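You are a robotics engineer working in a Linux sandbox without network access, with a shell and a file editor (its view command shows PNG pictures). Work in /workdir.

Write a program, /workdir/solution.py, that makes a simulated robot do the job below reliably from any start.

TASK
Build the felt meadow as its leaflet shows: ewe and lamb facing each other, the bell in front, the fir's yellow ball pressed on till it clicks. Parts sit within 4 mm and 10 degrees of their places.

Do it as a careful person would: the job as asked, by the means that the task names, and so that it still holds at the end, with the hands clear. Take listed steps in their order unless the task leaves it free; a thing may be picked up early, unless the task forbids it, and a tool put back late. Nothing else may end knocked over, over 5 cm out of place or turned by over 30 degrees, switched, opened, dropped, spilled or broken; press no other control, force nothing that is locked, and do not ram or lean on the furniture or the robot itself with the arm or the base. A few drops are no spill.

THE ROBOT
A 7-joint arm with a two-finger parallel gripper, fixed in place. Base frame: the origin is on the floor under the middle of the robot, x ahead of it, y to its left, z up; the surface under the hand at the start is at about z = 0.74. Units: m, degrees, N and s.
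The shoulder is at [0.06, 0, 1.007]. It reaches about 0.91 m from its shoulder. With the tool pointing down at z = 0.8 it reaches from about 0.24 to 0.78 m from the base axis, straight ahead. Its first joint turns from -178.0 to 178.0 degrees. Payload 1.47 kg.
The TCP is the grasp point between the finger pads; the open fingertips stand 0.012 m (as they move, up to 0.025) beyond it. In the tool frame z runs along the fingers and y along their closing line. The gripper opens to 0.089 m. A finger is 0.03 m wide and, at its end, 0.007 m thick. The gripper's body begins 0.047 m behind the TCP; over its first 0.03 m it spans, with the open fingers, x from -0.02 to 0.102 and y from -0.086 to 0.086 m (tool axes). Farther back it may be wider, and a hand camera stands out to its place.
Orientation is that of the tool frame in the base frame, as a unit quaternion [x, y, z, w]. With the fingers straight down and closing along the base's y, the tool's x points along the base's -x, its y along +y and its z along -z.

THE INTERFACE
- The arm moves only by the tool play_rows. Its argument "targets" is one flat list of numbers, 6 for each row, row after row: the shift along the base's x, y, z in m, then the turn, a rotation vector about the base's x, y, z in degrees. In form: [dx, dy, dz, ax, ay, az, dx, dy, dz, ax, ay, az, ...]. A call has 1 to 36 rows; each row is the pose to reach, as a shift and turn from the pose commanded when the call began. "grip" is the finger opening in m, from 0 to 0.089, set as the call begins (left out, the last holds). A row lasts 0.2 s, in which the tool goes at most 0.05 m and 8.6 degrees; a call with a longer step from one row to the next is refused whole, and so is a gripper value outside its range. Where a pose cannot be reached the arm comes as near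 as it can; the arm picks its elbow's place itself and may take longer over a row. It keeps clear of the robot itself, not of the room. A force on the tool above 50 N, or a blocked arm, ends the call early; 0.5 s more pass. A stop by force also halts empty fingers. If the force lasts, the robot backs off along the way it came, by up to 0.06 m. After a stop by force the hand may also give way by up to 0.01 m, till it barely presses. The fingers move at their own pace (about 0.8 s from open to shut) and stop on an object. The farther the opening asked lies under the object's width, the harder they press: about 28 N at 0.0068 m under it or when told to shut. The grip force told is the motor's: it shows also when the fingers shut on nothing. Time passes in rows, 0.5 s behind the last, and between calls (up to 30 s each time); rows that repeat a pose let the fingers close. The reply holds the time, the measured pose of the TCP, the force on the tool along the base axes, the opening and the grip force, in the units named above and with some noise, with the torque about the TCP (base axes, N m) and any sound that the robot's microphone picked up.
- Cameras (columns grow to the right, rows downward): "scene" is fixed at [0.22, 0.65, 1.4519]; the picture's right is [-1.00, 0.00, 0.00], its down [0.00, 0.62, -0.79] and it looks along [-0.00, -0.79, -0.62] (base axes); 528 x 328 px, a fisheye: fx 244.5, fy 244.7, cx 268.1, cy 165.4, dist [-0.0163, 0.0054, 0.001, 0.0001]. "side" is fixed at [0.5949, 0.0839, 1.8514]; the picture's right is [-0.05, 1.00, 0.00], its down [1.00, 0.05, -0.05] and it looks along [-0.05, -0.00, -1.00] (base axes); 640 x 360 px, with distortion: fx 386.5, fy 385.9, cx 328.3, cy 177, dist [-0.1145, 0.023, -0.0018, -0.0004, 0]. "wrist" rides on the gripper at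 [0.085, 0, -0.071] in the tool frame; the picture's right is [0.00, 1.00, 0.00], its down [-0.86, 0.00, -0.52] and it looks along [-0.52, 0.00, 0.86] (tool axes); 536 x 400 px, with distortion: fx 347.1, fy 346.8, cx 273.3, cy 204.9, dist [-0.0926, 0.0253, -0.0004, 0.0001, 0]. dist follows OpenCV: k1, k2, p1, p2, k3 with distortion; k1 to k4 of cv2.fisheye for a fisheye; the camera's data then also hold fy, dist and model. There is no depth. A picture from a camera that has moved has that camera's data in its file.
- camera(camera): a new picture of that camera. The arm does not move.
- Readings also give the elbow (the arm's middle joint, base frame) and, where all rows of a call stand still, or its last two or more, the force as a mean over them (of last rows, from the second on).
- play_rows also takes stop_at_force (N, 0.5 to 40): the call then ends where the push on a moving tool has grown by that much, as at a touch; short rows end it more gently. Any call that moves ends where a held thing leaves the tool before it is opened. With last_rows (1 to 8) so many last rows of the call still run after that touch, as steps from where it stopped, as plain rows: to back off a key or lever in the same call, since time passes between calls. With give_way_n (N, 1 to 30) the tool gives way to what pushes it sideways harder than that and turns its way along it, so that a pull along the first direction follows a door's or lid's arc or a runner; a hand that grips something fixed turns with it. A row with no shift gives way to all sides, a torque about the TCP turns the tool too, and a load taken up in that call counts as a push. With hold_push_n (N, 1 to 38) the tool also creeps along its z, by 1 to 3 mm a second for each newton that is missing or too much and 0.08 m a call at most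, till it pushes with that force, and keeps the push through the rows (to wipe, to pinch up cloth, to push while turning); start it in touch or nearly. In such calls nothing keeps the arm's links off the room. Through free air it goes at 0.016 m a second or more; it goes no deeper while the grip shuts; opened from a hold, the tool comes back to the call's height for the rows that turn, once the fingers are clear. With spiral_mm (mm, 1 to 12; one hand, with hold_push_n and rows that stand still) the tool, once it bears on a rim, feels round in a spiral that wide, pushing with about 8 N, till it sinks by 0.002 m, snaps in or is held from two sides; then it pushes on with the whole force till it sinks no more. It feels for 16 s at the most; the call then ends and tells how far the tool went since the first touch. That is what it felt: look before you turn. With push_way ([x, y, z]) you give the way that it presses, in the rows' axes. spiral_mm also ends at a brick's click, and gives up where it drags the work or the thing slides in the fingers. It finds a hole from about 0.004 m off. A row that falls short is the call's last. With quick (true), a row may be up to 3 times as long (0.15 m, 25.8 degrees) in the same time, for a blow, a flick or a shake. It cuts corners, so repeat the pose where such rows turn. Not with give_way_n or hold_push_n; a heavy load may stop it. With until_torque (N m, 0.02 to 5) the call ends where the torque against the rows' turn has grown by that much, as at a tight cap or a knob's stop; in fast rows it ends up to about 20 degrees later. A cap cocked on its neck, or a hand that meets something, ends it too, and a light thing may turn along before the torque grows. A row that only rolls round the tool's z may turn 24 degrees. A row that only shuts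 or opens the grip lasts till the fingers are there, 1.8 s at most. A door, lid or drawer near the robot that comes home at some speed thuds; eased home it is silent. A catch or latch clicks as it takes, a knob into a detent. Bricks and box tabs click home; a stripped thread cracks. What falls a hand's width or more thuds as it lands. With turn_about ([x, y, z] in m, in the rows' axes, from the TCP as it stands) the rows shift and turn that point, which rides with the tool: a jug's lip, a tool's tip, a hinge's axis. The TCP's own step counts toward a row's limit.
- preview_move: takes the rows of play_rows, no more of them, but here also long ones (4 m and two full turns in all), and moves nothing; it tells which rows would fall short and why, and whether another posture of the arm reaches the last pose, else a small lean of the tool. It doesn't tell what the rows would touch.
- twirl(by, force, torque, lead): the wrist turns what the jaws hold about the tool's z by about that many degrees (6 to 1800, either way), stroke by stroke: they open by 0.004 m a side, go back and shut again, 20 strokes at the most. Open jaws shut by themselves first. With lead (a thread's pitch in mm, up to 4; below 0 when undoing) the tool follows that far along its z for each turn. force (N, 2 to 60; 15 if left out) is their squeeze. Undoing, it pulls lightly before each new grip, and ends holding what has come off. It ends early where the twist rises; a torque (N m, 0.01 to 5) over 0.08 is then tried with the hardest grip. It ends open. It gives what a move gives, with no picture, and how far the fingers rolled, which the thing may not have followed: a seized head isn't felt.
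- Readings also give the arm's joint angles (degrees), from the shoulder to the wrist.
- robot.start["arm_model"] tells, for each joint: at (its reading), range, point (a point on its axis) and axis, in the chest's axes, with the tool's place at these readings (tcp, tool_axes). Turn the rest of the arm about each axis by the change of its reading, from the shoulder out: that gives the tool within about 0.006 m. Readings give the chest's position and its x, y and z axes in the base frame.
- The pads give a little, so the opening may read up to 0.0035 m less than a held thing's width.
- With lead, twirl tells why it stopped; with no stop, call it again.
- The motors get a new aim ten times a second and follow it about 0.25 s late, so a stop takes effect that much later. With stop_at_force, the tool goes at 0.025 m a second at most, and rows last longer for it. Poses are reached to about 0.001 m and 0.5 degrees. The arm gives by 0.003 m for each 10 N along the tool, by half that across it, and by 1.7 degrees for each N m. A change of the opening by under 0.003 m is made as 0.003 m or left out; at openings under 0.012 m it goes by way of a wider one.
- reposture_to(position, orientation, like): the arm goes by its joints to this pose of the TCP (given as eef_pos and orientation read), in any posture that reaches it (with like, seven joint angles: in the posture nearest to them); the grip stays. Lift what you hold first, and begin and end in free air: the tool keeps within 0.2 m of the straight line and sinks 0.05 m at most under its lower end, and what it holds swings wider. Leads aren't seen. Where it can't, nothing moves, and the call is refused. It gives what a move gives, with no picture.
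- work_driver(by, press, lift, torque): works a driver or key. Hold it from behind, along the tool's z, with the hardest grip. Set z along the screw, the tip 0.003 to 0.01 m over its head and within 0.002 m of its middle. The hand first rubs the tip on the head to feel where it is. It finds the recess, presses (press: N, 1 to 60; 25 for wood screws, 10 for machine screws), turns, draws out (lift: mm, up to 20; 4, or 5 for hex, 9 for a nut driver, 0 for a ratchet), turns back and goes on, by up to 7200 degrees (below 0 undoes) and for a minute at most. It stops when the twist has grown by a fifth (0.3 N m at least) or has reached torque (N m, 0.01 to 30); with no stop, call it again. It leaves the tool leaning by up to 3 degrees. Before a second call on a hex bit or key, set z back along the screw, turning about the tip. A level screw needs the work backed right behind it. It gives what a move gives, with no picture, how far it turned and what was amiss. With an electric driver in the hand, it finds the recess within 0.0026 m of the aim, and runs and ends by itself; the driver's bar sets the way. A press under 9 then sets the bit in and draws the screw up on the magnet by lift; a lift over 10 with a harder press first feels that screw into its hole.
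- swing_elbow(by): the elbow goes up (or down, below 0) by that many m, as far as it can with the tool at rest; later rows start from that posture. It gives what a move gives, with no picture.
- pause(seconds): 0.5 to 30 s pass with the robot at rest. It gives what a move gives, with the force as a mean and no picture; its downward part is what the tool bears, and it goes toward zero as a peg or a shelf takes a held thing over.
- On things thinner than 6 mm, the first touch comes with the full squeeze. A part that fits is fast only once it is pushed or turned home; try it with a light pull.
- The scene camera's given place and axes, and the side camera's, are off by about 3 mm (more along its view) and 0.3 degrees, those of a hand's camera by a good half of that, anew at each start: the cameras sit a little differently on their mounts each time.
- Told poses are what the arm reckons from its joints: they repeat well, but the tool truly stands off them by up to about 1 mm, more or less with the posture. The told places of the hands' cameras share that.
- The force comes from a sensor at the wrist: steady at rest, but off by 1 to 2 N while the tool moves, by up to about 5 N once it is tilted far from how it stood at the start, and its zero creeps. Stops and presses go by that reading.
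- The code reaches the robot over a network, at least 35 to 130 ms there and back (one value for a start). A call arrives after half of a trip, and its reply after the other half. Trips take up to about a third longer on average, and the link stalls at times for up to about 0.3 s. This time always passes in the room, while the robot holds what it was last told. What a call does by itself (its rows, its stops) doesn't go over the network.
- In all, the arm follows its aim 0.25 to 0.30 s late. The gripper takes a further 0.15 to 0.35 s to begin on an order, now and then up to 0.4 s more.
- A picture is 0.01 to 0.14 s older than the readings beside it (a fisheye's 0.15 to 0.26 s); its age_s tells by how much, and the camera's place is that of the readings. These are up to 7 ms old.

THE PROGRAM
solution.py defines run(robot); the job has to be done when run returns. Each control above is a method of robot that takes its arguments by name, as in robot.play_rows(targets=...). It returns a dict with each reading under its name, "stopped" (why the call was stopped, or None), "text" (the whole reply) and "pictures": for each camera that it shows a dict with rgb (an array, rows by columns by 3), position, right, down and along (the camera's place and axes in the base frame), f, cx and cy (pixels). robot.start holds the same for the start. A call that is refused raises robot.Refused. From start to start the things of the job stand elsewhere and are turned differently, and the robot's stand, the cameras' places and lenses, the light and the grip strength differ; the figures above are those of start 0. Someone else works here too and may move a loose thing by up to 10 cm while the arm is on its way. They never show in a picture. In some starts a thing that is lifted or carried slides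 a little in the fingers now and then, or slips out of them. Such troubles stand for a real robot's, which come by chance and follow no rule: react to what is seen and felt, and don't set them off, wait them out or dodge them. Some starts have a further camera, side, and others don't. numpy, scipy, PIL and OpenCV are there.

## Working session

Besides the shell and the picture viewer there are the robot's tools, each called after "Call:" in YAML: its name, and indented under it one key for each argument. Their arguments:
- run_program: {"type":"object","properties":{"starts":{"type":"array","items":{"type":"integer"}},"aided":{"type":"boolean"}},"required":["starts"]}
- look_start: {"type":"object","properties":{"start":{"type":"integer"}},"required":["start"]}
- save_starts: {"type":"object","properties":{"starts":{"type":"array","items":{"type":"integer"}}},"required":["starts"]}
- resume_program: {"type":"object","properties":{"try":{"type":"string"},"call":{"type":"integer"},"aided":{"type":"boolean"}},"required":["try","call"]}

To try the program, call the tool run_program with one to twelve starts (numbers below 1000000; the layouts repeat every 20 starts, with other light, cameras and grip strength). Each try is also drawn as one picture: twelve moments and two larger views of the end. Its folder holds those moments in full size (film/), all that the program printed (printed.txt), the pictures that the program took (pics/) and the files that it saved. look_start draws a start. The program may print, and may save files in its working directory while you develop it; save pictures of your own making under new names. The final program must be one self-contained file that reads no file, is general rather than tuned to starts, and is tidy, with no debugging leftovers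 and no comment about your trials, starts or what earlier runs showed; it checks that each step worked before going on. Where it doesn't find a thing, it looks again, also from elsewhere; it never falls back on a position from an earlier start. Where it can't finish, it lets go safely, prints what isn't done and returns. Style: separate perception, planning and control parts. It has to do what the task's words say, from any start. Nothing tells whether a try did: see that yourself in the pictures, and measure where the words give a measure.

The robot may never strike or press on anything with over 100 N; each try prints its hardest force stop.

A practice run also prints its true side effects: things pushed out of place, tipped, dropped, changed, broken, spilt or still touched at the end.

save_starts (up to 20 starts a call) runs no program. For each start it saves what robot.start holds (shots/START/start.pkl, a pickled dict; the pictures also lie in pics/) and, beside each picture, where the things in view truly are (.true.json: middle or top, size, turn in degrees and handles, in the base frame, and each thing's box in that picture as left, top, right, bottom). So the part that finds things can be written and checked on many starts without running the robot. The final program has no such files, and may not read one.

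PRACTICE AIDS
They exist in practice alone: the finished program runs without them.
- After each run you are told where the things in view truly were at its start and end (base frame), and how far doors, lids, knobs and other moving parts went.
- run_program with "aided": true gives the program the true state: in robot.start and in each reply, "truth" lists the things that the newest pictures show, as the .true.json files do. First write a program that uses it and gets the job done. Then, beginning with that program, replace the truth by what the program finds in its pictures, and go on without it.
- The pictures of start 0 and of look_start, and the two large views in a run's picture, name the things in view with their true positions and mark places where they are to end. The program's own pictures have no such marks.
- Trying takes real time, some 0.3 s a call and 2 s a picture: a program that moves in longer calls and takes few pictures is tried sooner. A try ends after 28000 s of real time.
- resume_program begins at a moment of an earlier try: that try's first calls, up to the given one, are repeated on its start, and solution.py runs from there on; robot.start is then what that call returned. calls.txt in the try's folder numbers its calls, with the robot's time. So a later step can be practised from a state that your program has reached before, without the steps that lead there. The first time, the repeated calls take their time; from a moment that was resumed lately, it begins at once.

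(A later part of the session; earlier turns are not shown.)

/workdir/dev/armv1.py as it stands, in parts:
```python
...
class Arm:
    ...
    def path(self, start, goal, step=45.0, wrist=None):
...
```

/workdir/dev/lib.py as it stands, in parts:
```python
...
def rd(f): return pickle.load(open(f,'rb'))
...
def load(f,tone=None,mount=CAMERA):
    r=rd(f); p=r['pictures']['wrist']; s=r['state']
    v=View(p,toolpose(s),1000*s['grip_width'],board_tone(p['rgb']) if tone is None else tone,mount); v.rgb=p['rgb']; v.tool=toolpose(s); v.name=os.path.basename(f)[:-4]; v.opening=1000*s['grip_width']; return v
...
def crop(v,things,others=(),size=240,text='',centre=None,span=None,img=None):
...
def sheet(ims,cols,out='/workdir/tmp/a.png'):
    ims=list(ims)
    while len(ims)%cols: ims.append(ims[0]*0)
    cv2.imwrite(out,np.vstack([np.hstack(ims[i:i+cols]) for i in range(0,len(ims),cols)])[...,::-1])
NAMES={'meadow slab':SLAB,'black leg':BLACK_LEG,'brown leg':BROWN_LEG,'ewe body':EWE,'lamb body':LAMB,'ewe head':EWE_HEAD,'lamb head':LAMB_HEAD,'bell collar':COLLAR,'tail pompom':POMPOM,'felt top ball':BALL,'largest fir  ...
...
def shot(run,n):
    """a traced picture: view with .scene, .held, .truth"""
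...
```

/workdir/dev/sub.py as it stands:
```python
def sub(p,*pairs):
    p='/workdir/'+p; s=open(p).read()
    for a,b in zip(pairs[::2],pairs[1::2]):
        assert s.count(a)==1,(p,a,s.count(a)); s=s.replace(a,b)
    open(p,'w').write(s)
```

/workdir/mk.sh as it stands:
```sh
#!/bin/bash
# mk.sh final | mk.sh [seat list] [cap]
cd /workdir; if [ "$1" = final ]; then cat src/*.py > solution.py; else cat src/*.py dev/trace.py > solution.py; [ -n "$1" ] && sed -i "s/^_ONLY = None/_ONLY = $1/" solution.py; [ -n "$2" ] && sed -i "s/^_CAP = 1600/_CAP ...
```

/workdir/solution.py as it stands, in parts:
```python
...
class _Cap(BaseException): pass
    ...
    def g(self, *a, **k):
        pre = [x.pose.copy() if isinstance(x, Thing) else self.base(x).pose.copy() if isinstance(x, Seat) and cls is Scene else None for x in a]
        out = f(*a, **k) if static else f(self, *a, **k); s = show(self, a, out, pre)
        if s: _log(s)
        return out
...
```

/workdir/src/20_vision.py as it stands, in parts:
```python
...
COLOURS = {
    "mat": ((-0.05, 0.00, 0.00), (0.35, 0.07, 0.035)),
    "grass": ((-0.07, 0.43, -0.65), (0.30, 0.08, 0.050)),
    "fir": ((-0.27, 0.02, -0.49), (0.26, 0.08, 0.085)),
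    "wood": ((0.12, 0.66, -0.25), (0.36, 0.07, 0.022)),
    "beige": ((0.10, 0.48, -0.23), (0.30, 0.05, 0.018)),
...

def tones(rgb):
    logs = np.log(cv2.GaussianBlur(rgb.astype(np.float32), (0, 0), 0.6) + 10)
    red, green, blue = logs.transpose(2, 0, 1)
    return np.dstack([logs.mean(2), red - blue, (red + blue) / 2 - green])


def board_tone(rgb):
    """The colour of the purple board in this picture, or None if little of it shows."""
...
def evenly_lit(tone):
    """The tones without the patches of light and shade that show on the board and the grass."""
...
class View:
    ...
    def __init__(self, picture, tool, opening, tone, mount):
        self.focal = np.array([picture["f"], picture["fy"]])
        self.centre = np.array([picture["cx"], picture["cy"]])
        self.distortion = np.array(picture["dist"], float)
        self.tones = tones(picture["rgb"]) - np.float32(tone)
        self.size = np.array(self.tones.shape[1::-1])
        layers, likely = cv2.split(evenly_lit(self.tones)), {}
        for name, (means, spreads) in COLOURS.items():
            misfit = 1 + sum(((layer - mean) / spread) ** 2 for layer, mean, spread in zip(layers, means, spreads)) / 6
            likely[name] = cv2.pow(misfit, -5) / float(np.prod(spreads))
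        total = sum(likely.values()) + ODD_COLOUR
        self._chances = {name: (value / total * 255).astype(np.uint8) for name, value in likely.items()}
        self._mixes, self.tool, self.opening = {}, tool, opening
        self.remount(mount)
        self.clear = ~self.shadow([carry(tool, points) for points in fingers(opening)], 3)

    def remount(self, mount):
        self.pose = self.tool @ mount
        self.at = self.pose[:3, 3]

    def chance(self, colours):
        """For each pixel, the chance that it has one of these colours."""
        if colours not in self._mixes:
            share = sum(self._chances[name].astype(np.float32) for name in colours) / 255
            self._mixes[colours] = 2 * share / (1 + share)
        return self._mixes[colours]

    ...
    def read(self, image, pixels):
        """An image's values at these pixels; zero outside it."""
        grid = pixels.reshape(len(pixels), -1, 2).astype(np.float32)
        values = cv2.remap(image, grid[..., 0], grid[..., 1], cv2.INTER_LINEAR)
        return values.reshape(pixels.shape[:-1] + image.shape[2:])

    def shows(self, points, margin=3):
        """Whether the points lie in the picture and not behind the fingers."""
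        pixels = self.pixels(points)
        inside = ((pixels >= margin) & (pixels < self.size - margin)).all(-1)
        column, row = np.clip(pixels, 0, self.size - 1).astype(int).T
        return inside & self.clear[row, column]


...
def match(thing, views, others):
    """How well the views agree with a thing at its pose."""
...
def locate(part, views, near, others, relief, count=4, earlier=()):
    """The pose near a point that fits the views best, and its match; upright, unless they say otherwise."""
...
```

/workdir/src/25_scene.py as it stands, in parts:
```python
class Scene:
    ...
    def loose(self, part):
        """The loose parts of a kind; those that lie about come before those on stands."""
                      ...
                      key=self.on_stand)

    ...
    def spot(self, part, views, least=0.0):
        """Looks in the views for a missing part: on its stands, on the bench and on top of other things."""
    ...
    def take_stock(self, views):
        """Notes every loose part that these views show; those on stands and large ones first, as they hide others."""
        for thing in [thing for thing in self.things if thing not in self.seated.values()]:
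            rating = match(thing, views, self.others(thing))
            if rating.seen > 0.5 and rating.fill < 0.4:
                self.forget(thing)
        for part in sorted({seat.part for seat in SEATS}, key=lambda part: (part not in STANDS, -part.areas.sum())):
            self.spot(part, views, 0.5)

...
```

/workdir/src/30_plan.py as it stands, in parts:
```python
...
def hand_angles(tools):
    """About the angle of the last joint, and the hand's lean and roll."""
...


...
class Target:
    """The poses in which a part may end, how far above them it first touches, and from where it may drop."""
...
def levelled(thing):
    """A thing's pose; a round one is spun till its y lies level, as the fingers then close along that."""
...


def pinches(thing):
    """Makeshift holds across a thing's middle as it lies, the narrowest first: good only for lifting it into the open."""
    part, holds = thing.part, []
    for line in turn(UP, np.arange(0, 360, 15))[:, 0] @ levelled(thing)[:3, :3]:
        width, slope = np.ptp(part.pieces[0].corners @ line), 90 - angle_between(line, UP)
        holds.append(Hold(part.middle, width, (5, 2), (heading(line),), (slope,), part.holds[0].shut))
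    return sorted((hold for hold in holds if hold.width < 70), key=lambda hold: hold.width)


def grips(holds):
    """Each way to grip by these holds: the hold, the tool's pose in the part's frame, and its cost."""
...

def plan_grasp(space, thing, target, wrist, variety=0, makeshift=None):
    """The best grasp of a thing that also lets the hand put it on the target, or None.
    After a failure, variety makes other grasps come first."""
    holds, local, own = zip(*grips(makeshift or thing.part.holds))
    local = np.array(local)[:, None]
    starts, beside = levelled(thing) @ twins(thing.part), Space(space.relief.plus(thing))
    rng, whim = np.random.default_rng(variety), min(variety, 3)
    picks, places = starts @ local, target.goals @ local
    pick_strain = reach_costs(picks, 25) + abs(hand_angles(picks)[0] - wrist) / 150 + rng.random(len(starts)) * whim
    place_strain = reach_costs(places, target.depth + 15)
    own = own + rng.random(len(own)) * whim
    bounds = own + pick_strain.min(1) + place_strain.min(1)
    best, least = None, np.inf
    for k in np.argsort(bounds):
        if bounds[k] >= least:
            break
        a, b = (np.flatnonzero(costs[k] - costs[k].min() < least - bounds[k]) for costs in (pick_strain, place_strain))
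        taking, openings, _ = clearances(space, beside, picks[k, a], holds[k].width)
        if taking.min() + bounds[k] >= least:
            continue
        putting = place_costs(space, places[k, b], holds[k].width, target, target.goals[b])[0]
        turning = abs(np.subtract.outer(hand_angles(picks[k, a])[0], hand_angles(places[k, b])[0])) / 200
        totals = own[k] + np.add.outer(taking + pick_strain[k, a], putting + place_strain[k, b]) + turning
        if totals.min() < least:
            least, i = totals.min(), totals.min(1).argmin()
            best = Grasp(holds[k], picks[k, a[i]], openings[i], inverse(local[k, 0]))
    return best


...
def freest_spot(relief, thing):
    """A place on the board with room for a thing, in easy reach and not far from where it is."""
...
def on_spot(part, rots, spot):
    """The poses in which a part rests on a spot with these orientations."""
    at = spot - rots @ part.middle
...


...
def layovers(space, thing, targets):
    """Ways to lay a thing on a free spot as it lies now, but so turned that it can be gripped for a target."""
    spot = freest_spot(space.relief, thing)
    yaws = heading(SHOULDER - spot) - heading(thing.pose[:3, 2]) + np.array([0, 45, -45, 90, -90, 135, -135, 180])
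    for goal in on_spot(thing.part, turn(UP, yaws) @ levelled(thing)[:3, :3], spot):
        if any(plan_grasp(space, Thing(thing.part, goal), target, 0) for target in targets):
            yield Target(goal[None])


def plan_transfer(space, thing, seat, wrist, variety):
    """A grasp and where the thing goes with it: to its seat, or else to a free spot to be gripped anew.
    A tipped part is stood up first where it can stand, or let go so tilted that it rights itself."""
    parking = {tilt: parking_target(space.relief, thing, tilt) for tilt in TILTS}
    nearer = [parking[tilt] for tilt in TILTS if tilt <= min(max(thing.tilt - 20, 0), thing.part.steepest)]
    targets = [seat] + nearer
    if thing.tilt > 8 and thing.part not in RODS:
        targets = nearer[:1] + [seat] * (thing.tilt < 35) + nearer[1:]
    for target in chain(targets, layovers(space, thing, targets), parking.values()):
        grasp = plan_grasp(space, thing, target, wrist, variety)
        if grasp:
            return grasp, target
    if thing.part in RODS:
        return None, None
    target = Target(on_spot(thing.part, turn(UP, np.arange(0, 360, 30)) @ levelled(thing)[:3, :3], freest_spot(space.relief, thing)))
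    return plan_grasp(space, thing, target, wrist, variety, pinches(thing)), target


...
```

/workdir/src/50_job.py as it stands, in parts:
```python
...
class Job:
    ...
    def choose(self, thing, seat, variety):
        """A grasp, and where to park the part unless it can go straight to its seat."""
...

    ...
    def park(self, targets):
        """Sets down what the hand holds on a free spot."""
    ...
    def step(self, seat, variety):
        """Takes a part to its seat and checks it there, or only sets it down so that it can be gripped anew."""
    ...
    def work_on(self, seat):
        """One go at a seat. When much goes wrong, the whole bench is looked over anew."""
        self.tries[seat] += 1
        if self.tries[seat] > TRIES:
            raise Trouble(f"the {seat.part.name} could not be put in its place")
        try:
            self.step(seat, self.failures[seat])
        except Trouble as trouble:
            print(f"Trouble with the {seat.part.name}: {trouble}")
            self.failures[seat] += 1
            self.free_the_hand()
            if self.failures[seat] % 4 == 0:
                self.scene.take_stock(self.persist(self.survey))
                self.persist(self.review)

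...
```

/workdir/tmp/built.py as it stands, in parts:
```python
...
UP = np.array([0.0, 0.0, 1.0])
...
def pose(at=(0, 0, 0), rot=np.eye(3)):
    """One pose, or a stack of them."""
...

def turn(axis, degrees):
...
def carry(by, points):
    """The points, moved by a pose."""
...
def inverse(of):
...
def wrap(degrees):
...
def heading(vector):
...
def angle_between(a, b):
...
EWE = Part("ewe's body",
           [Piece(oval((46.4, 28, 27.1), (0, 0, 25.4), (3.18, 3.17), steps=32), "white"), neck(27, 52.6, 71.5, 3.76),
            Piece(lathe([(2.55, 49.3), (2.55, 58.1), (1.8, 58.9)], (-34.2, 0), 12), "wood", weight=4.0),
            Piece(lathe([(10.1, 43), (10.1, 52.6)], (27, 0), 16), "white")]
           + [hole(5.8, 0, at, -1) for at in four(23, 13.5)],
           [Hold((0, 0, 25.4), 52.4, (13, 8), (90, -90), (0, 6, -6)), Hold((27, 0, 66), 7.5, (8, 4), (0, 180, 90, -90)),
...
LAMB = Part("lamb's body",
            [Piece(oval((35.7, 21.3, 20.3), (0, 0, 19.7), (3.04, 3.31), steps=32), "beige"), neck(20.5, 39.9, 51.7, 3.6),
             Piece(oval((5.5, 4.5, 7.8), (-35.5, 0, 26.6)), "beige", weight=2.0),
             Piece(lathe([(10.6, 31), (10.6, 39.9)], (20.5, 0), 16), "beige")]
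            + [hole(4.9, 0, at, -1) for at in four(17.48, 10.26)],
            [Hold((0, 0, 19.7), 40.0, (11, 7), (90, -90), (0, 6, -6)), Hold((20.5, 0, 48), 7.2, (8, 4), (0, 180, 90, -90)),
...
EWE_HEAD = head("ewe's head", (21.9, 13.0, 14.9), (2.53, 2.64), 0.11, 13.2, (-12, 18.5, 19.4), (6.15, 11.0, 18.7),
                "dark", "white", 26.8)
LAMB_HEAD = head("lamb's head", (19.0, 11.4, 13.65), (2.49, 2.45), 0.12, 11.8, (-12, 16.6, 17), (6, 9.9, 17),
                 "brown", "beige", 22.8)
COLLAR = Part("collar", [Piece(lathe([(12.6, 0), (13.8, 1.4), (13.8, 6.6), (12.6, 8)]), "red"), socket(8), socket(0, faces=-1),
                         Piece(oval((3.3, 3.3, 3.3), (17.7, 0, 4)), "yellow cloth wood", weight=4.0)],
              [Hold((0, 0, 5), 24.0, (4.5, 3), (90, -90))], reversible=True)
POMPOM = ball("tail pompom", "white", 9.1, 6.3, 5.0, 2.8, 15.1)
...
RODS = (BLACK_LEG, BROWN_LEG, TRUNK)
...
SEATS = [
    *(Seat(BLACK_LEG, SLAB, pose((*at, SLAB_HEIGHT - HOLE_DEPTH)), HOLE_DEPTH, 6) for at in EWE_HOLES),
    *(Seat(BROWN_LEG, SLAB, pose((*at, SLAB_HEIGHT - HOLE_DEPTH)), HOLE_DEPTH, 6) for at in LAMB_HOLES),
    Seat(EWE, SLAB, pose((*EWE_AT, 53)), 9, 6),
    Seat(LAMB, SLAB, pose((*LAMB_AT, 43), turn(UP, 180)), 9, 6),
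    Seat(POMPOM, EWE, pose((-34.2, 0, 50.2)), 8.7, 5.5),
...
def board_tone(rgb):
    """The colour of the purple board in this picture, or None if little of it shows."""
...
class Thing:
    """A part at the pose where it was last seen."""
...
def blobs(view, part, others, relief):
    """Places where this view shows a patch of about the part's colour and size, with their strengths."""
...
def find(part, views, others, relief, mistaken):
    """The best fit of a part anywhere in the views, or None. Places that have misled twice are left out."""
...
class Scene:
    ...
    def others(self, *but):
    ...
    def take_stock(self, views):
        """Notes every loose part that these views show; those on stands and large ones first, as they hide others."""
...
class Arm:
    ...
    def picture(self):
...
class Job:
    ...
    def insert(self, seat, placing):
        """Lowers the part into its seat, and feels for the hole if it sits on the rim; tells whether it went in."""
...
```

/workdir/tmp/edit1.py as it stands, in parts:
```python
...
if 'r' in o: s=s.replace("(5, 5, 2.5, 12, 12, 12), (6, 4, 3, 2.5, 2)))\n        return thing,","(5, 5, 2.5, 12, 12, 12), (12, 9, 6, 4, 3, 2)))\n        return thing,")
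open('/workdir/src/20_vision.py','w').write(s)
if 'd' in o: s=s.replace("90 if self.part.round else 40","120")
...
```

View /workdir/tmp/a.png

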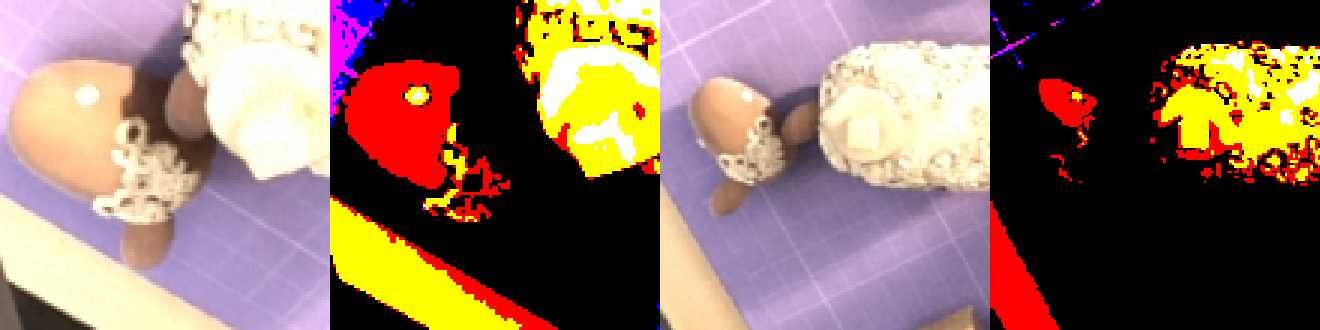

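```bash
cd /workdir && cp src/20_vision.py tmp/20_old.py && cat > tmp/p.py <<'EOF'
import sys; sys.path.insert(0,'dev')
from sub import sub
sub('src/20_vision.py','''

def tones(rgb):
    logs = np.log(cv2.GaussianBlur(rgb.astype(np.float32), (0, 0), 0.6) + 10)
    red, green, blue = logs.transpose(2, 0, 1)
    return np.dstack([logs.mean(2), red - blue, (red + blue) / 2 - green])
''','''TO_TONES = np.float32([[1 / 3, 1, 0.5], [1 / 3, 0, -1], [1 / 3, -1, 0.5]])     # from log red, green and blue


def tones(rgb):
    return np.log(cv2.GaussianBlur(rgb.astype(np.float32), (0, 0), 0.6) + 10) @ TO_TONES


def washed_out(tone, cut, means, spreads):
    """How well a colour explains pixels in which glare has cut off these of the red, green and blue."""
    off = (tone - means) @ np.linalg.inv(TO_TONES)
    off = np.where(cut, off.max(1, keepdims=True), off) @ TO_TONES
    return (1 + ((off / spreads / (2, 2, 2.5)) ** 2).sum(1) / 6) ** -5
''','''        layers, likely = cv2.split(evenly_lit(self.tones)), {}
''','''        even, cut = evenly_lit(self.tones), picture["rgb"] > 246
        layers, glare, likely = cv2.split(even), cut.any(2), {}
''','''        self._chances = {name: (value / total * 255).astype(np.uint8) for name, value in likely.items()}
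''','''        self._chances = {name: (value / total * 255).astype(np.uint8) for name, value in likely.items()}
        for name, chances in self._chances.items():
            chances[glare] = 255 * washed_out(even[glare], cut[glare], *COLOURS[name])
''','''            share = sum(self._chances[name].astype(np.float32) for name in colours) / 255
''','''            share = np.minimum(sum(self._chances[name].astype(np.float32) for name in colours) / 255, 1)
''')
EOF
python tmp/p.py; cat > tmp/t.py <<'EOF'
exec(open('/workdir/dev/lib.py').read())
run='052_start225'
V=[]
for n in range(1,16):
    v=shot(run,n)
    if 'survey' in v.r['where']: V.append(v)
sc=shot(run,14).scene; sc.things=[]; sc.seated={}
for v in V: v.remount(sc.mount)
sc.take_stock(V)
for t in sc.things: m=match(t,V,sc.others(t)); print(t.part.name,carry(inverse(sc.board.pose),t.middle).round(),round(t.tilt),f'{m.fill:.2f} {m.edge:.2f}',end=' | ')
print()
ims=[]
for n in (83,84,85):
    v=shot(run,n); sc=v.scene
    for part in (LAMB,LAMB_HEAD,EWE_HEAD,POMPOM,COLLAR):
        T=[t for t in v.truth if NAMES[t['name']] is part]
        if not T: continue
        c=np.array(T[0]['centre'])*1000
        if not v.shows(c[None])[0]: continue
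        t,m=locate(part,[v],c,[sc.board,sc.slab],sc.ground); print(n,part.name,(carry(t.pose,(part.corners.min(0)+part.corners.max(0))/2)-c).round(1),round(t.tilt),round(wrap(T[0]['yaw']-heading(t.pose[:3,0]))),f'{m.fill:.2f} {m.edge:.2f}')
    ims+=[cv2.resize((np.dstack([v.chance(('brown',)),v.chance(('beige',)),v.chance(('white',))])*255).astype(np.uint8),None,fx=.62,fy=.62,interpolation=cv2.INTER_AREA)]
sheet(ims,3)
EOF
python tmp/t.py
```

```text
trunk [230. -40.  77.] 0 0.90 0.93 | collar [-225.   25.   20.] 1 0.81 0.79 | black leg [-161. -110.   39.] 0 0.76 0.94 | black leg [-117. -110.   39.] 0 0.75 0.93 | black leg [ -73. -110.   39.] 0 0.75 0.94 | black leg [ -29. -110.   39.] 0 0.79 0.96 | brown leg [  29. -110.   34.] 0 0.82 0.94 | brown leg [  73. -110.   34.] 0 0.84 0.94 | brown leg [ 117. -110.   34.] 0 0.88 0.91 | brown leg [ 161. -110.   34.] 1 0.90 0.88 | lamb's body [ 251. -127.   29.] 0 0.95 0.87 | largest tier [310.  35.  19.] 0 0.98 0.94 | large tier [236. 141.  19.] 0 0.96 0.93 | ewe's head [-299.   16.   23.] 0 0.91 0.85 | small tier [369. 126.  16.] 20 0.94 0.93 | lamb's head [-274. -112.   22.] 0 0.78 0.81 | smallest tier [228.   8.  19.] 0 0.89 0.91 | yellow ball [329. -42.  18.] 0 0.92 0.97 | tail pompom [-241.  111.   17.] 0 0.93 0.92 | 
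83 lamb's body [-0.4  1.   1.6] 1 0 0.80 0.72
83 lamb's head [-0.5  0.9  2.3] 12 -2 0.74 0.77
83 collar [-1.5  0.4  0. ] 0 -1 0.89 0.79
84 lamb's body [-0.9  1.1  2.8] 7 -1 0.81 0.72
84 lamb's head [-0.8  1.   0.7] 0 1 0.82 0.80
84 ewe's head [-0.4  1.2  0.1] 0 1 0.92 0.92
84 tail pompom [-0.6  1.3 -0.3] 0 4 0.93 0.97
84 collar [-2.   0.8  1.9] 11 0 0.88 0.86
85 lamb's body [-1.5  1.6  3.7] 19 1 0.73 0.68
85 lamb's head [-0.8 -0.1  1.7] 7 0 0.84 0.90
85 ewe's head [-0.4 -0.   0.1] 0 1 0.93 0.89
85 tail pompom [-0.9 -0.3 -0.3] 0 16 0.94 0.99
85 collar [-2.1 -0.3  0.6] 6 -2 0.86 0.80
```

View /workdir/tmp/a.png

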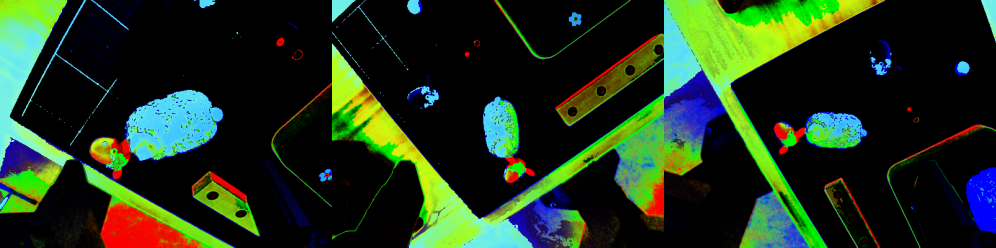

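Call:
save_starts:
  starts: [400,401,402,403,404,405,406,407,408,409,410,411,412,413,414,415,416,417,418,419]

```text
shots/400: start.pkl, pics/000_scene.true.json, pics/000_wrist.true.json, pics/000_side.true.json
shots/401: start.pkl, pics/000_scene.true.json, pics/000_wrist.true.json, pics/000_side.true.json
shots/402: start.pkl, pics/000_scene.true.json, pics/000_wrist.true.json, pics/000_side.true.json
shots/403: start.pkl, pics/000_scene.true.json, pics/000_wrist.true.json, pics/000_side.true.json
shots/404: start.pkl, pics/000_scene.true.json, pics/000_wrist.true.json, pics/000_side.true.json
shots/405: start.pkl, pics/000_scene.true.json, pics/000_wrist.true.json, pics/000_side.true.json
shots/406: start.pkl, pics/000_scene.true.json, pics/000_wrist.true.json, pics/000_side.true.json
shots/407: start.pkl, pics/000_scene.true.json, pics/000_wrist.true.json, pics/000_side.true.json
shots/408: start.pkl, pics/000_scene.true.json, pics/000_wrist.true.json, pics/000_side.true.json
shots/409: start.pkl, pics/000_scene.true.json, pics/000_wrist.true.json, pics/000_side.true.json
shots/410: start.pkl, pics/000_scene.true.json, pics/000_wrist.true.json, pics/000_side.true.json
shots/411: start.pkl, pics/000_scene.true.json, pics/000_wrist.true.json, pics/000_side.true.json
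shots/412: start.pkl, pics/000_scene.true.json, pics/000_wrist.true.json, pics/000_side.true.json
shots/413: start.pkl, pics/000_scene.true.json, pics/000_wrist.true.json, pics/000_side.true.json
shots/414: start.pkl, pics/000_scene.true.json, pics/000_wrist.true.json, pics/000_side.true.json
shots/415: start.pkl, pics/000_scene.true.json, pics/000_wrist.true.json, pics/000_side.true.json
shots/416: start.pkl, pics/000_scene.true.json, pics/000_wrist.true.json, pics/000_side.true.json
shots/417: start.pkl, pics/000_scene.true.json, pics/000_wrist.true.json, pics/000_side.true.json
shots/418: start.pkl, pics/000_scene.true.json, pics/000_wrist.true.json, pics/000_side.true.json
shots/419: start.pkl, pics/000_scene.true.json, pics/000_wrist.true.json, pics/000_side.true.json
```

```bash
cd /workdir && cat > tmp/t.py <<'EOF'
exec(open('/workdir/dev/lib.py').read())
run='052_start225'
V=[]
for n in range(1,16):
    v=shot(run,n)
    if 'survey' in v.r['where']: V.append(v); v.n=n
sc=shot(run,14).scene
for v in V: v.remount(sc.mount)
B=inverse(sc.board.pose)
for v in V: print(v.n,[(carry(B,p).round(),round(float(s),2)) for p,s in blobs(v,EWE,sc.others(),sc.ground)])
f=find(EWE,V,sc.others(),sc.ground,[]); print(f and (carry(B,f[0].middle),f[0].tilt,f[1]))
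c=np.array([418,582,775.]); ims=[]
for v in V:
    if v.shows(c[None])[0]:
        t,m=locate(EWE,[v],c,sc.others(),sc.ground); print(v.n,t.middle,t.tilt,m)
        ims+=[crop(v,[t],size=250,text=str(v.n)),crop(v,[t],size=250,img=(np.dstack([v.chance(('white',))]*3)*255).astype(np.uint8))]
sheet(ims,4)
EOF
python tmp/t.py; grep "ewe's body" runs/052_start225/log.txt | head -5 | cut -c1-170
```

```text
2 []
3 [(array([ 16., 214.,  26.]), 0.09)]
4 [(array([-112.,  213.,   26.]), 0.11), (array([ 10., 212.,  26.]), 0.08), (array([-299.,  121.,   35.]), 0.54)]
5 [(array([-113.,  212.,   26.]), 0.11), (array([  7., 215.,  26.]), 0.09), (array([-298.,  121.,   35.]), 0.52), (array([-477., -153.,   26.]), 0.14)]
6 [(array([-134.,  216.,   26.]), 0.12), (array([-295.,  120.,   35.]), 0.54)]
7 []
8 [(array([-125.,  214.,   26.]), 0.12), (array([ 11., 212.,  26.]), 0.08)]
9 []
(array([-296.35,  127.72,   35.29]), 0.001098711483188771, Match(seen=np.float64(0.9685822259348102), fill=np.float64(0.9302886071248275), edge=np.float64(0.45958892999540024)))
4 [416.43 583.38 775.25] 0.00015442214112155114 Match(seen=np.float64(0.40426281596318936), fill=np.float64(0.8522391651557478), edge=np.float64(0.6147796053296901))
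5 [416.46 579.12 783.18] 19.03808212390256 Match(seen=np.float64(0.9707157102946768), fill=np.float64(0.9287459452051613), edge=np.float64(0.4626827148973143))
6 [416.94 582.69 775.26] 0.001789862076125854 Match(seen=np.float64(0.9685855506804151), fill=np.float64(0.9435021124071981), edge=np.float64(0.5128315090038))
[595s c340]   v68 update ewe's body True d[ 0.2 -0.8 -0. ] tilt0 m0.97/0.89/0.68 TRUE[0.6 0.1 0.2] tilt0 yaw0
[602s c343]   v69 update ewe's body False d[-0.2  0.3  0.2] tilt0 m0.97/0.89/0.67 m0.95/0.85/0.52 TRUE[ 0.7 -0.1 -0. ] tilt0 yaw0
[612s c346]   v70 update ewe's body False d[0.1 0.1 0.1] tilt0 m0.95/0.85/0.52 m0.95/0.87/0.66 TRUE[ 0.7 -0.2 -0.1] tilt0 yaw-0
[625s c348]   v71 update ewe's body False d[ 0.1 -0.1  0.2] tilt0 m0.95/0.87/0.66 m0.98/0.91/0.68 TRUE[ 0.6 -0.2 -0.2] tilt0 yaw-0
[649s c356] TAKE ewe's body h0 at[0.  0.  9.2] ang[11.3 -0.  -0. ] w52.4 gf27.6 
```

View /workdir/tmp/a.png

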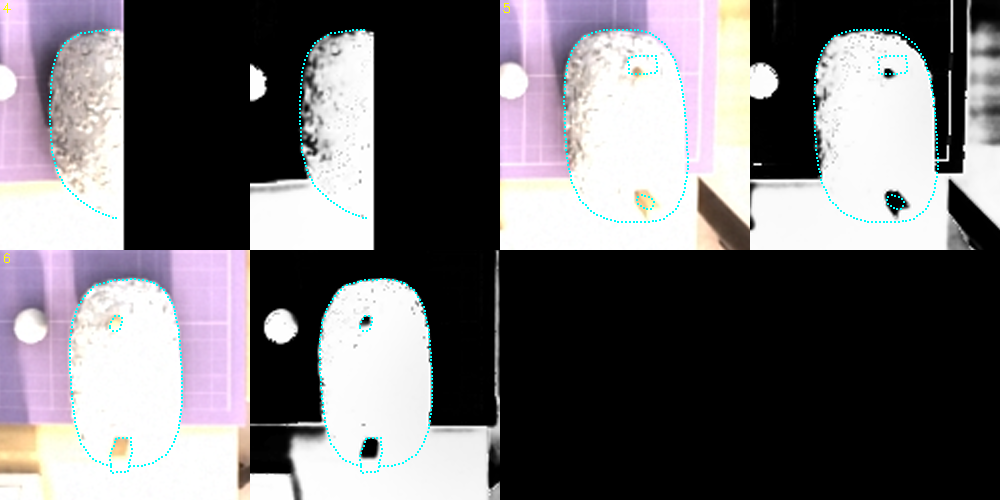

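```bash
cd /workdir && cat > tmp/p.py <<'EOF'
import sys; sys.path.insert(0,'dev')
from sub import sub
sub('src/30_plan.py','''    for target in chain(targets, layovers(space, thing, targets), parking.values()):
        grasp = plan_grasp(space, thing, target, wrist, variety)
        if grasp:
            return grasp, target
    if thing.part in RODS:
        return None, None
    target = Target(on_spot(thing.part, turn(UP, np.arange(0, 360, 30)) @ levelled(thing)[:3, :3], freest_spot(space.relief, thing)))
    return plan_grasp(space, thing, target, wrist, variety, pinches(thing)), target
''','''    for holds, places in ((thing.part.holds, chain(targets, layovers(space, thing, targets), parking.values())),
                          (pinches(thing), () if thing.part in RODS else parking.values())):
        for target in places:
            grasp = plan_grasp(space, thing, holds, target, wrist, variety)
            if grasp:
                return grasp, target
    return None, None
''','def plan_grasp(space, thing, target, wrist, variety=0, makeshift=None):','def plan_grasp(space, thing, holds, target, wrist, variety=0):',
'zip(*grips(makeshift or thing.part.holds))','zip(*grips(holds))',
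'plan_grasp(space, Thing(thing.part, goal), target, 0)','plan_grasp(space, Thing(thing.part, goal), thing.part.holds, target, 0)',
'''the narrowest first: good only for lifting it into the open."""''','''the narrowest first; they only serve to set it down anew."""''')
sub('src/50_job.py','self.step(seat, self.failures[seat])','self.step(seat, self.failures[seat] + self.tries[seat] // 4)')
sub('src/25_scene.py','self.spot(part, views, 0.5)','self.spot(part, views, 0.35 if part in (EWE, LAMB) else 0.5)')
EOF
python tmp/p.py; cat > tmp/t.py <<'EOF'
exec(open('/workdir/dev/lib.py').read())
class A: pass
def test(sc,t,seat):
    j=Job.__new__(Job); j.scene=sc; j.arm=A(); j.arm.state=np.zeros(6); t0=time.process_time(); g,park=j.choose(t,seat,0)
    print(t.part.name,round(t.tilt),t.pose[2,:3],g and (g.hold in t.part.holds,round(g.hold.width,1),np.array(hand_angles(g.tool)),carry(g.held,g.hold.at),'park',park and round(angle_between(park.goals[0][:3,2],UP))),round(time.process_time()-t0,1),flush=True)
from multiprocessing import Pool
def f(a):
    run,n,idx=a; sc=shot(run,n).scene; test(sc,sc.loose(SEATS[idx].part)[0],SEATS[idx])
with Pool(2) as p: p.map(f,(('052_start227',74,11),('052_start230',97,12),('045_start207',96,12),('045_start208',91,10),('050_start201',19,12)),1)
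EOF
python tmp/t.py
```

```text
collar 87 [0.11 0.99 0.06] (False, np.float64(27.7), array([133.55,  26.63,  -0.  ]), array([-8.  ,  0.  , 22.74]), 'park', 0) 8.3
ewe's head 92 [-0.56 -0.83 -0.04] (False, np.float64(41.1), array([58.62, 24.94,  0.  ]), array([ 0.  , -0.  , 21.72]), 'park', 15) 31.3
ewe's head 90 [-0.54  0.84  0.01] (False, np.float64(41.2), array([100.36,  29.71,   0.  ]), array([-4.  ,  0.  , 18.71]), 'park', 0) 28.2
tail pompom 124 [ 0.04  0.83 -0.55] (False, np.float64(17.4), array([-94.34, -55.14,  17.05]), array([-11.5 ,  -0.  ,  22.96]), 'park', 60) 24.2
ewe's head 124 [ 0.83  0.   -0.56] (False, np.float64(27.0), array([ -9.57, -18.04,  -0.  ]), array([ 8.  ,  0.  , 22.77]), 'park', 90) 40.3
```

Call:
save_starts:
  starts: [420,421,422,423,424,425,426,427,428,429,430,431,432,433,434,435,436,437,438,439]

```text
shots/420: start.pkl, pics/000_scene.true.json, pics/000_wrist.true.json, pics/000_side.true.json
shots/421: start.pkl, pics/000_scene.true.json, pics/000_wrist.true.json, pics/000_side.true.json
shots/422: start.pkl, pics/000_scene.true.json, pics/000_wrist.true.json, pics/000_side.true.json
shots/423: start.pkl, pics/000_scene.true.json, pics/000_wrist.true.json, pics/000_side.true.json
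shots/424: start.pkl, pics/000_scene.true.json, pics/000_wrist.true.json, pics/000_side.true.json
shots/425: start.pkl, pics/000_scene.true.json, pics/000_wrist.true.json, pics/000_side.true.json
shots/426: start.pkl, pics/000_scene.true.json, pics/000_wrist.true.json, pics/000_side.true.json
shots/427: start.pkl, pics/000_scene.true.json, pics/000_wrist.true.json, pics/000_side.true.json
shots/428: start.pkl, pics/000_scene.true.json, pics/000_wrist.true.json, pics/000_side.true.json
shots/429: start.pkl, pics/000_scene.true.json, pics/000_wrist.true.json, pics/000_side.true.json
shots/430: start.pkl, pics/000_scene.true.json, pics/000_wrist.true.json, pics/000_side.true.json
shots/431: start.pkl, pics/000_scene.true.json, pics/000_wrist.true.json, pics/000_side.true.json
shots/432: start.pkl, pics/000_scene.true.json, pics/000_wrist.true.json, pics/000_side.true.json
shots/433: start.pkl, pics/000_scene.true.json, pics/000_wrist.true.json, pics/000_side.true.json
shots/434: start.pkl, pics/000_scene.true.json, pics/000_wrist.true.json, pics/000_side.true.json
shots/435: start.pkl, pics/000_scene.true.json, pics/000_wrist.true.json, pics/000_side.true.json
shots/436: start.pkl, pics/000_scene.true.json, pics/000_wrist.true.json, pics/000_side.true.json
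shots/437: start.pkl, pics/000_scene.true.json, pics/000_wrist.true.json, pics/000_side.true.json
shots/438: start.pkl, pics/000_scene.true.json, pics/000_wrist.true.json, pics/000_side.true.json
shots/439: start.pkl, pics/000_scene.true.json, pics/000_wrist.true.json, pics/000_side.true.json
```

Call:
save_starts:
  starts: [440,441,442,443,444,445,446,447,448,449,450,451,452,453,454,455,456,457,458,459]

```text
shots/440: start.pkl, pics/000_scene.true.json, pics/000_wrist.true.json, pics/000_side.true.json
shots/441: start.pkl, pics/000_scene.true.json, pics/000_wrist.true.json, pics/000_side.true.json
shots/442: start.pkl, pics/000_scene.true.json, pics/000_wrist.true.json, pics/000_side.true.json
shots/443: start.pkl, pics/000_scene.true.json, pics/000_wrist.true.json, pics/000_side.true.json
shots/444: start.pkl, pics/000_scene.true.json, pics/000_wrist.true.json, pics/000_side.true.json
shots/445: start.pkl, pics/000_scene.true.json, pics/000_wrist.true.json, pics/000_side.true.json
shots/446: start.pkl, pics/000_scene.true.json, pics/000_wrist.true.json, pics/000_side.true.json
shots/447: start.pkl, pics/000_scene.true.json, pics/000_wrist.true.json, pics/000_side.true.json
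shots/448: start.pkl, pics/000_scene.true.json, pics/000_wrist.true.json, pics/000_side.true.json
shots/449: start.pkl, pics/000_scene.true.json, pics/000_wrist.true.json, pics/000_side.true.json
shots/450: start.pkl, pics/000_scene.true.json, pics/000_wrist.true.json, pics/000_side.true.json
shots/451: start.pkl, pics/000_scene.true.json, pics/000_wrist.true.json, pics/000_side.true.json
shots/452: start.pkl, pics/000_scene.true.json, pics/000_wrist.true.json, pics/000_side.true.json
shots/453: start.pkl, pics/000_scene.true.json, pics/000_wrist.true.json, pics/000_side.true.json
shots/454: start.pkl, pics/000_scene.true.json, pics/000_wrist.true.json, pics/000_side.true.json
shots/455: start.pkl, pics/000_scene.true.json, pics/000_wrist.true.json, pics/000_side.true.json
shots/456: start.pkl, pics/000_scene.true.json, pics/000_wrist.true.json, pics/000_side.true.json
shots/457: start.pkl, pics/000_scene.true.json, pics/000_wrist.true.json, pics/000_side.true.json
shots/458: start.pkl, pics/000_scene.true.json, pics/000_wrist.true.json, pics/000_side.true.json
shots/459: start.pkl, pics/000_scene.true.json, pics/000_wrist.true.json, pics/000_side.true.json
```

Call:
save_starts:
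  starts: [460,461,462,463,464,465,466,467,468,469,470,471,472,473,474,475,476,477,478,479]

```text
shots/460: start.pkl, pics/000_scene.true.json, pics/000_wrist.true.json, pics/000_side.true.json
shots/461: start.pkl, pics/000_scene.true.json, pics/000_wrist.true.json, pics/000_side.true.json
shots/462: start.pkl, pics/000_scene.true.json, pics/000_wrist.true.json, pics/000_side.true.json
shots/463: start.pkl, pics/000_scene.true.json, pics/000_wrist.true.json, pics/000_side.true.json
shots/464: start.pkl, pics/000_scene.true.json, pics/000_wrist.true.json, pics/000_side.true.json
shots/465: start.pkl, pics/000_scene.true.json, pics/000_wrist.true.json, pics/000_side.true.json
shots/466: start.pkl, pics/000_scene.true.json, pics/000_wrist.true.json, pics/000_side.true.json
shots/467: start.pkl, pics/000_scene.true.json, pics/000_wrist.true.json, pics/000_side.true.json
shots/468: start.pkl, pics/000_scene.true.json, pics/000_wrist.true.json, pics/000_side.true.json
shots/469: start.pkl, pics/000_scene.true.json, pics/000_wrist.true.json, pics/000_side.true.json
shots/470: start.pkl, pics/000_scene.true.json, pics/000_wrist.true.json, pics/000_side.true.json
shots/471: start.pkl, pics/000_scene.true.json, pics/000_wrist.true.json, pics/000_side.true.json
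shots/472: start.pkl, pics/000_scene.true.json, pics/000_wrist.true.json, pics/000_side.true.json
shots/473: start.pkl, pics/000_scene.true.json, pics/000_wrist.true.json, pics/000_side.true.json
shots/474: start.pkl, pics/000_scene.true.json, pics/000_wrist.true.json, pics/000_side.true.json
shots/475: start.pkl, pics/000_scene.true.json, pics/000_wrist.true.json, pics/000_side.true.json
shots/476: start.pkl, pics/000_scene.true.json, pics/000_wrist.true.json, pics/000_side.true.json
shots/477: start.pkl, pics/000_scene.true.json, pics/000_wrist.true.json, pics/000_side.true.json
shots/478: start.pkl, pics/000_scene.true.json, pics/000_wrist.true.json, pics/000_side.true.json
shots/479: start.pkl, pics/000_scene.true.json, pics/000_wrist.true.json, pics/000_side.true.json
```

Call:
save_starts:
  starts: [480,481,482,483,484,485,486,487,488,489,490,491,492,493,494,495,496,497,498,499]

```text
shots/480: start.pkl, pics/000_scene.true.json, pics/000_wrist.true.json, pics/000_side.true.json
shots/481: start.pkl, pics/000_scene.true.json, pics/000_wrist.true.json, pics/000_side.true.json
shots/482: start.pkl, pics/000_scene.true.json, pics/000_wrist.true.json, pics/000_side.true.json
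shots/483: start.pkl, pics/000_scene.true.json, pics/000_wrist.true.json, pics/000_side.true.json
shots/484: start.pkl, pics/000_scene.true.json, pics/000_wrist.true.json, pics/000_side.true.json
shots/485: start.pkl, pics/000_scene.true.json, pics/000_wrist.true.json, pics/000_side.true.json
shots/486: start.pkl, pics/000_scene.true.json, pics/000_wrist.true.json, pics/000_side.true.json
shots/487: start.pkl, pics/000_scene.true.json, pics/000_wrist.true.json, pics/000_side.true.json
shots/488: start.pkl, pics/000_scene.true.json, pics/000_wrist.true.json, pics/000_side.true.json
shots/489: start.pkl, pics/000_scene.true.json, pics/000_wrist.true.json, pics/000_side.true.json
shots/490: start.pkl, pics/000_scene.true.json, pics/000_wrist.true.json, pics/000_side.true.json
shots/491: start.pkl, pics/000_scene.true.json, pics/000_wrist.true.json, pics/000_side.true.json
shots/492: start.pkl, pics/000_scene.true.json, pics/000_wrist.true.json, pics/000_side.true.json
shots/493: start.pkl, pics/000_scene.true.json, pics/000_wrist.true.json, pics/000_side.true.json
shots/494: start.pkl, pics/000_scene.true.json, pics/000_wrist.true.json, pics/000_side.true.json
shots/495: start.pkl, pics/000_scene.true.json, pics/000_wrist.true.json, pics/000_side.true.json
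shots/496: start.pkl, pics/000_scene.true.json, pics/000_wrist.true.json, pics/000_side.true.json
shots/497: start.pkl, pics/000_scene.true.json, pics/000_wrist.true.json, pics/000_side.true.json
shots/498: start.pkl, pics/000_scene.true.json, pics/000_wrist.true.json, pics/000_side.true.json
shots/499: start.pkl, pics/000_scene.true.json, pics/000_wrist.true.json, pics/000_side.true.json
```

```bash
cd /workdir; cat > tmp/t.py <<'EOF'
exec(open('/workdir/dev/lib.py').read())
R=[]; ims=[]
for s in range(400,500):
    rgb=rd(f'shots/{s}/start.pkl')['pictures']['wrist']['rgb']; t=tones(rgb); m=(t[...,2]>0.08)&(t[...,1]<0.3)&(t[...,0]>3.8)
    tone=board_tone(rgb); g=np.log(rgb.astype(np.float32)+10).mean(2); noise=np.median(abs(g-cv2.GaussianBlur(g,(0,0),1.2))[m]) if m.any() else 0
    if tone is not None: R.append((s,*tone,np.ptp(np.percentile(t[...,0][m],[5,97])),(rgb.max(2)>250)[m].mean(),noise))
    im=cv2.resize(rgb,(107,80),interpolation=cv2.INTER_AREA); cv2.putText(im,str(s),(1,10),0,0.35,(255,255,0),1); ims.append(im)
R=np.array(R); print(len(R))
for k,n in enumerate('L W V range clip noise'.split(),1):
    o=R[np.argsort(R[:,k])]; print(n,[(int(r[0]),round(float(r[k]),3)) for r in list(o[:3])+list(o[-4:])])
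sheet(ims,10)
EOF
python tmp/t.py
```

```text
100
L [(443, 4.533), (417, 4.575), (419, 4.604), (442, 5.006), (479, 5.014), (476, 5.043), (422, 5.074)]
W [(432, -0.235), (481, -0.199), (485, -0.195), (420, 0.024), (482, 0.038), (405, 0.041), (476, 0.05)]
V [(484, 0.161), (413, 0.166), (411, 0.167), (424, 0.206), (451, 0.207), (438, 0.215), (462, 0.224)]
range [(433, 0.355), (400, 0.357), (413, 0.357), (419, 0.634), (449, 0.646), (429, 0.666), (461, 0.69)]
clip [(400, 0.0), (401, 0.0), (402, 0.0), (490, 0.0), (424, 0.0), (467, 0.0), (422, 0.0)]
noise [(468, 0.005), (444, 0.005), (493, 0.005), (416, 0.013), (454, 0.013), (481, 0.014), (436, 0.016)]
```

View /workdir/tmp/a.png

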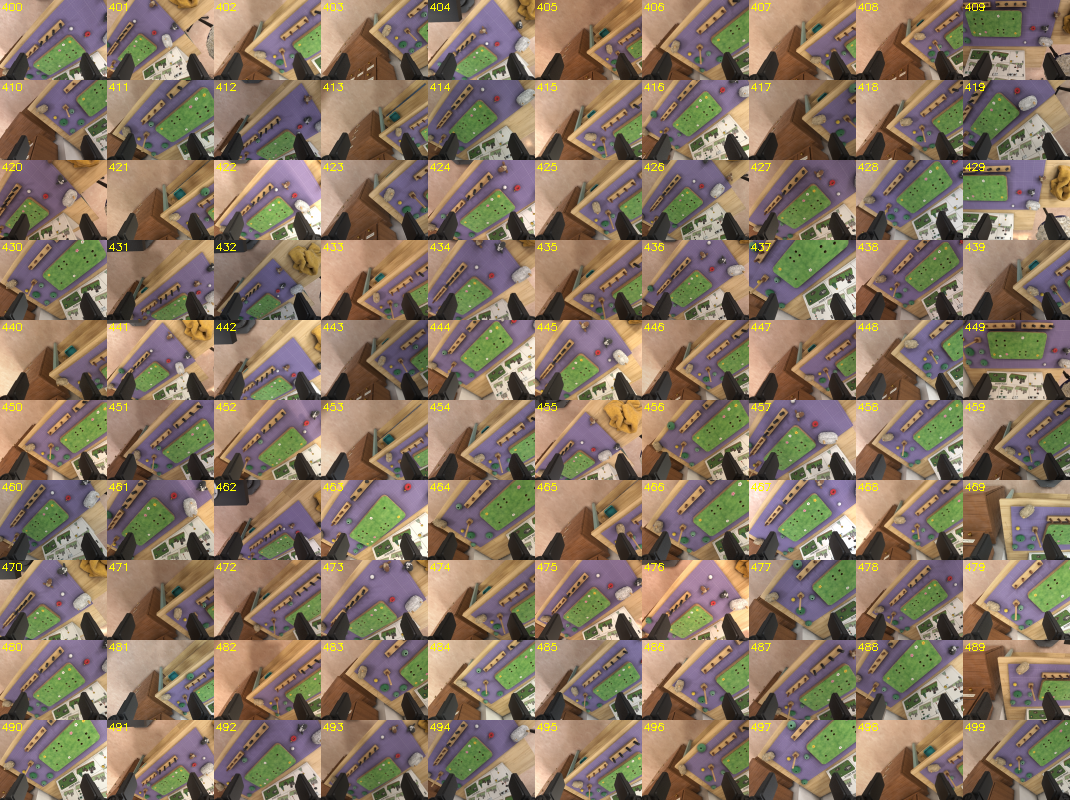

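```bash
cd /workdir && ./mk.sh "" 2500
```

```text
2322 solution.py
```

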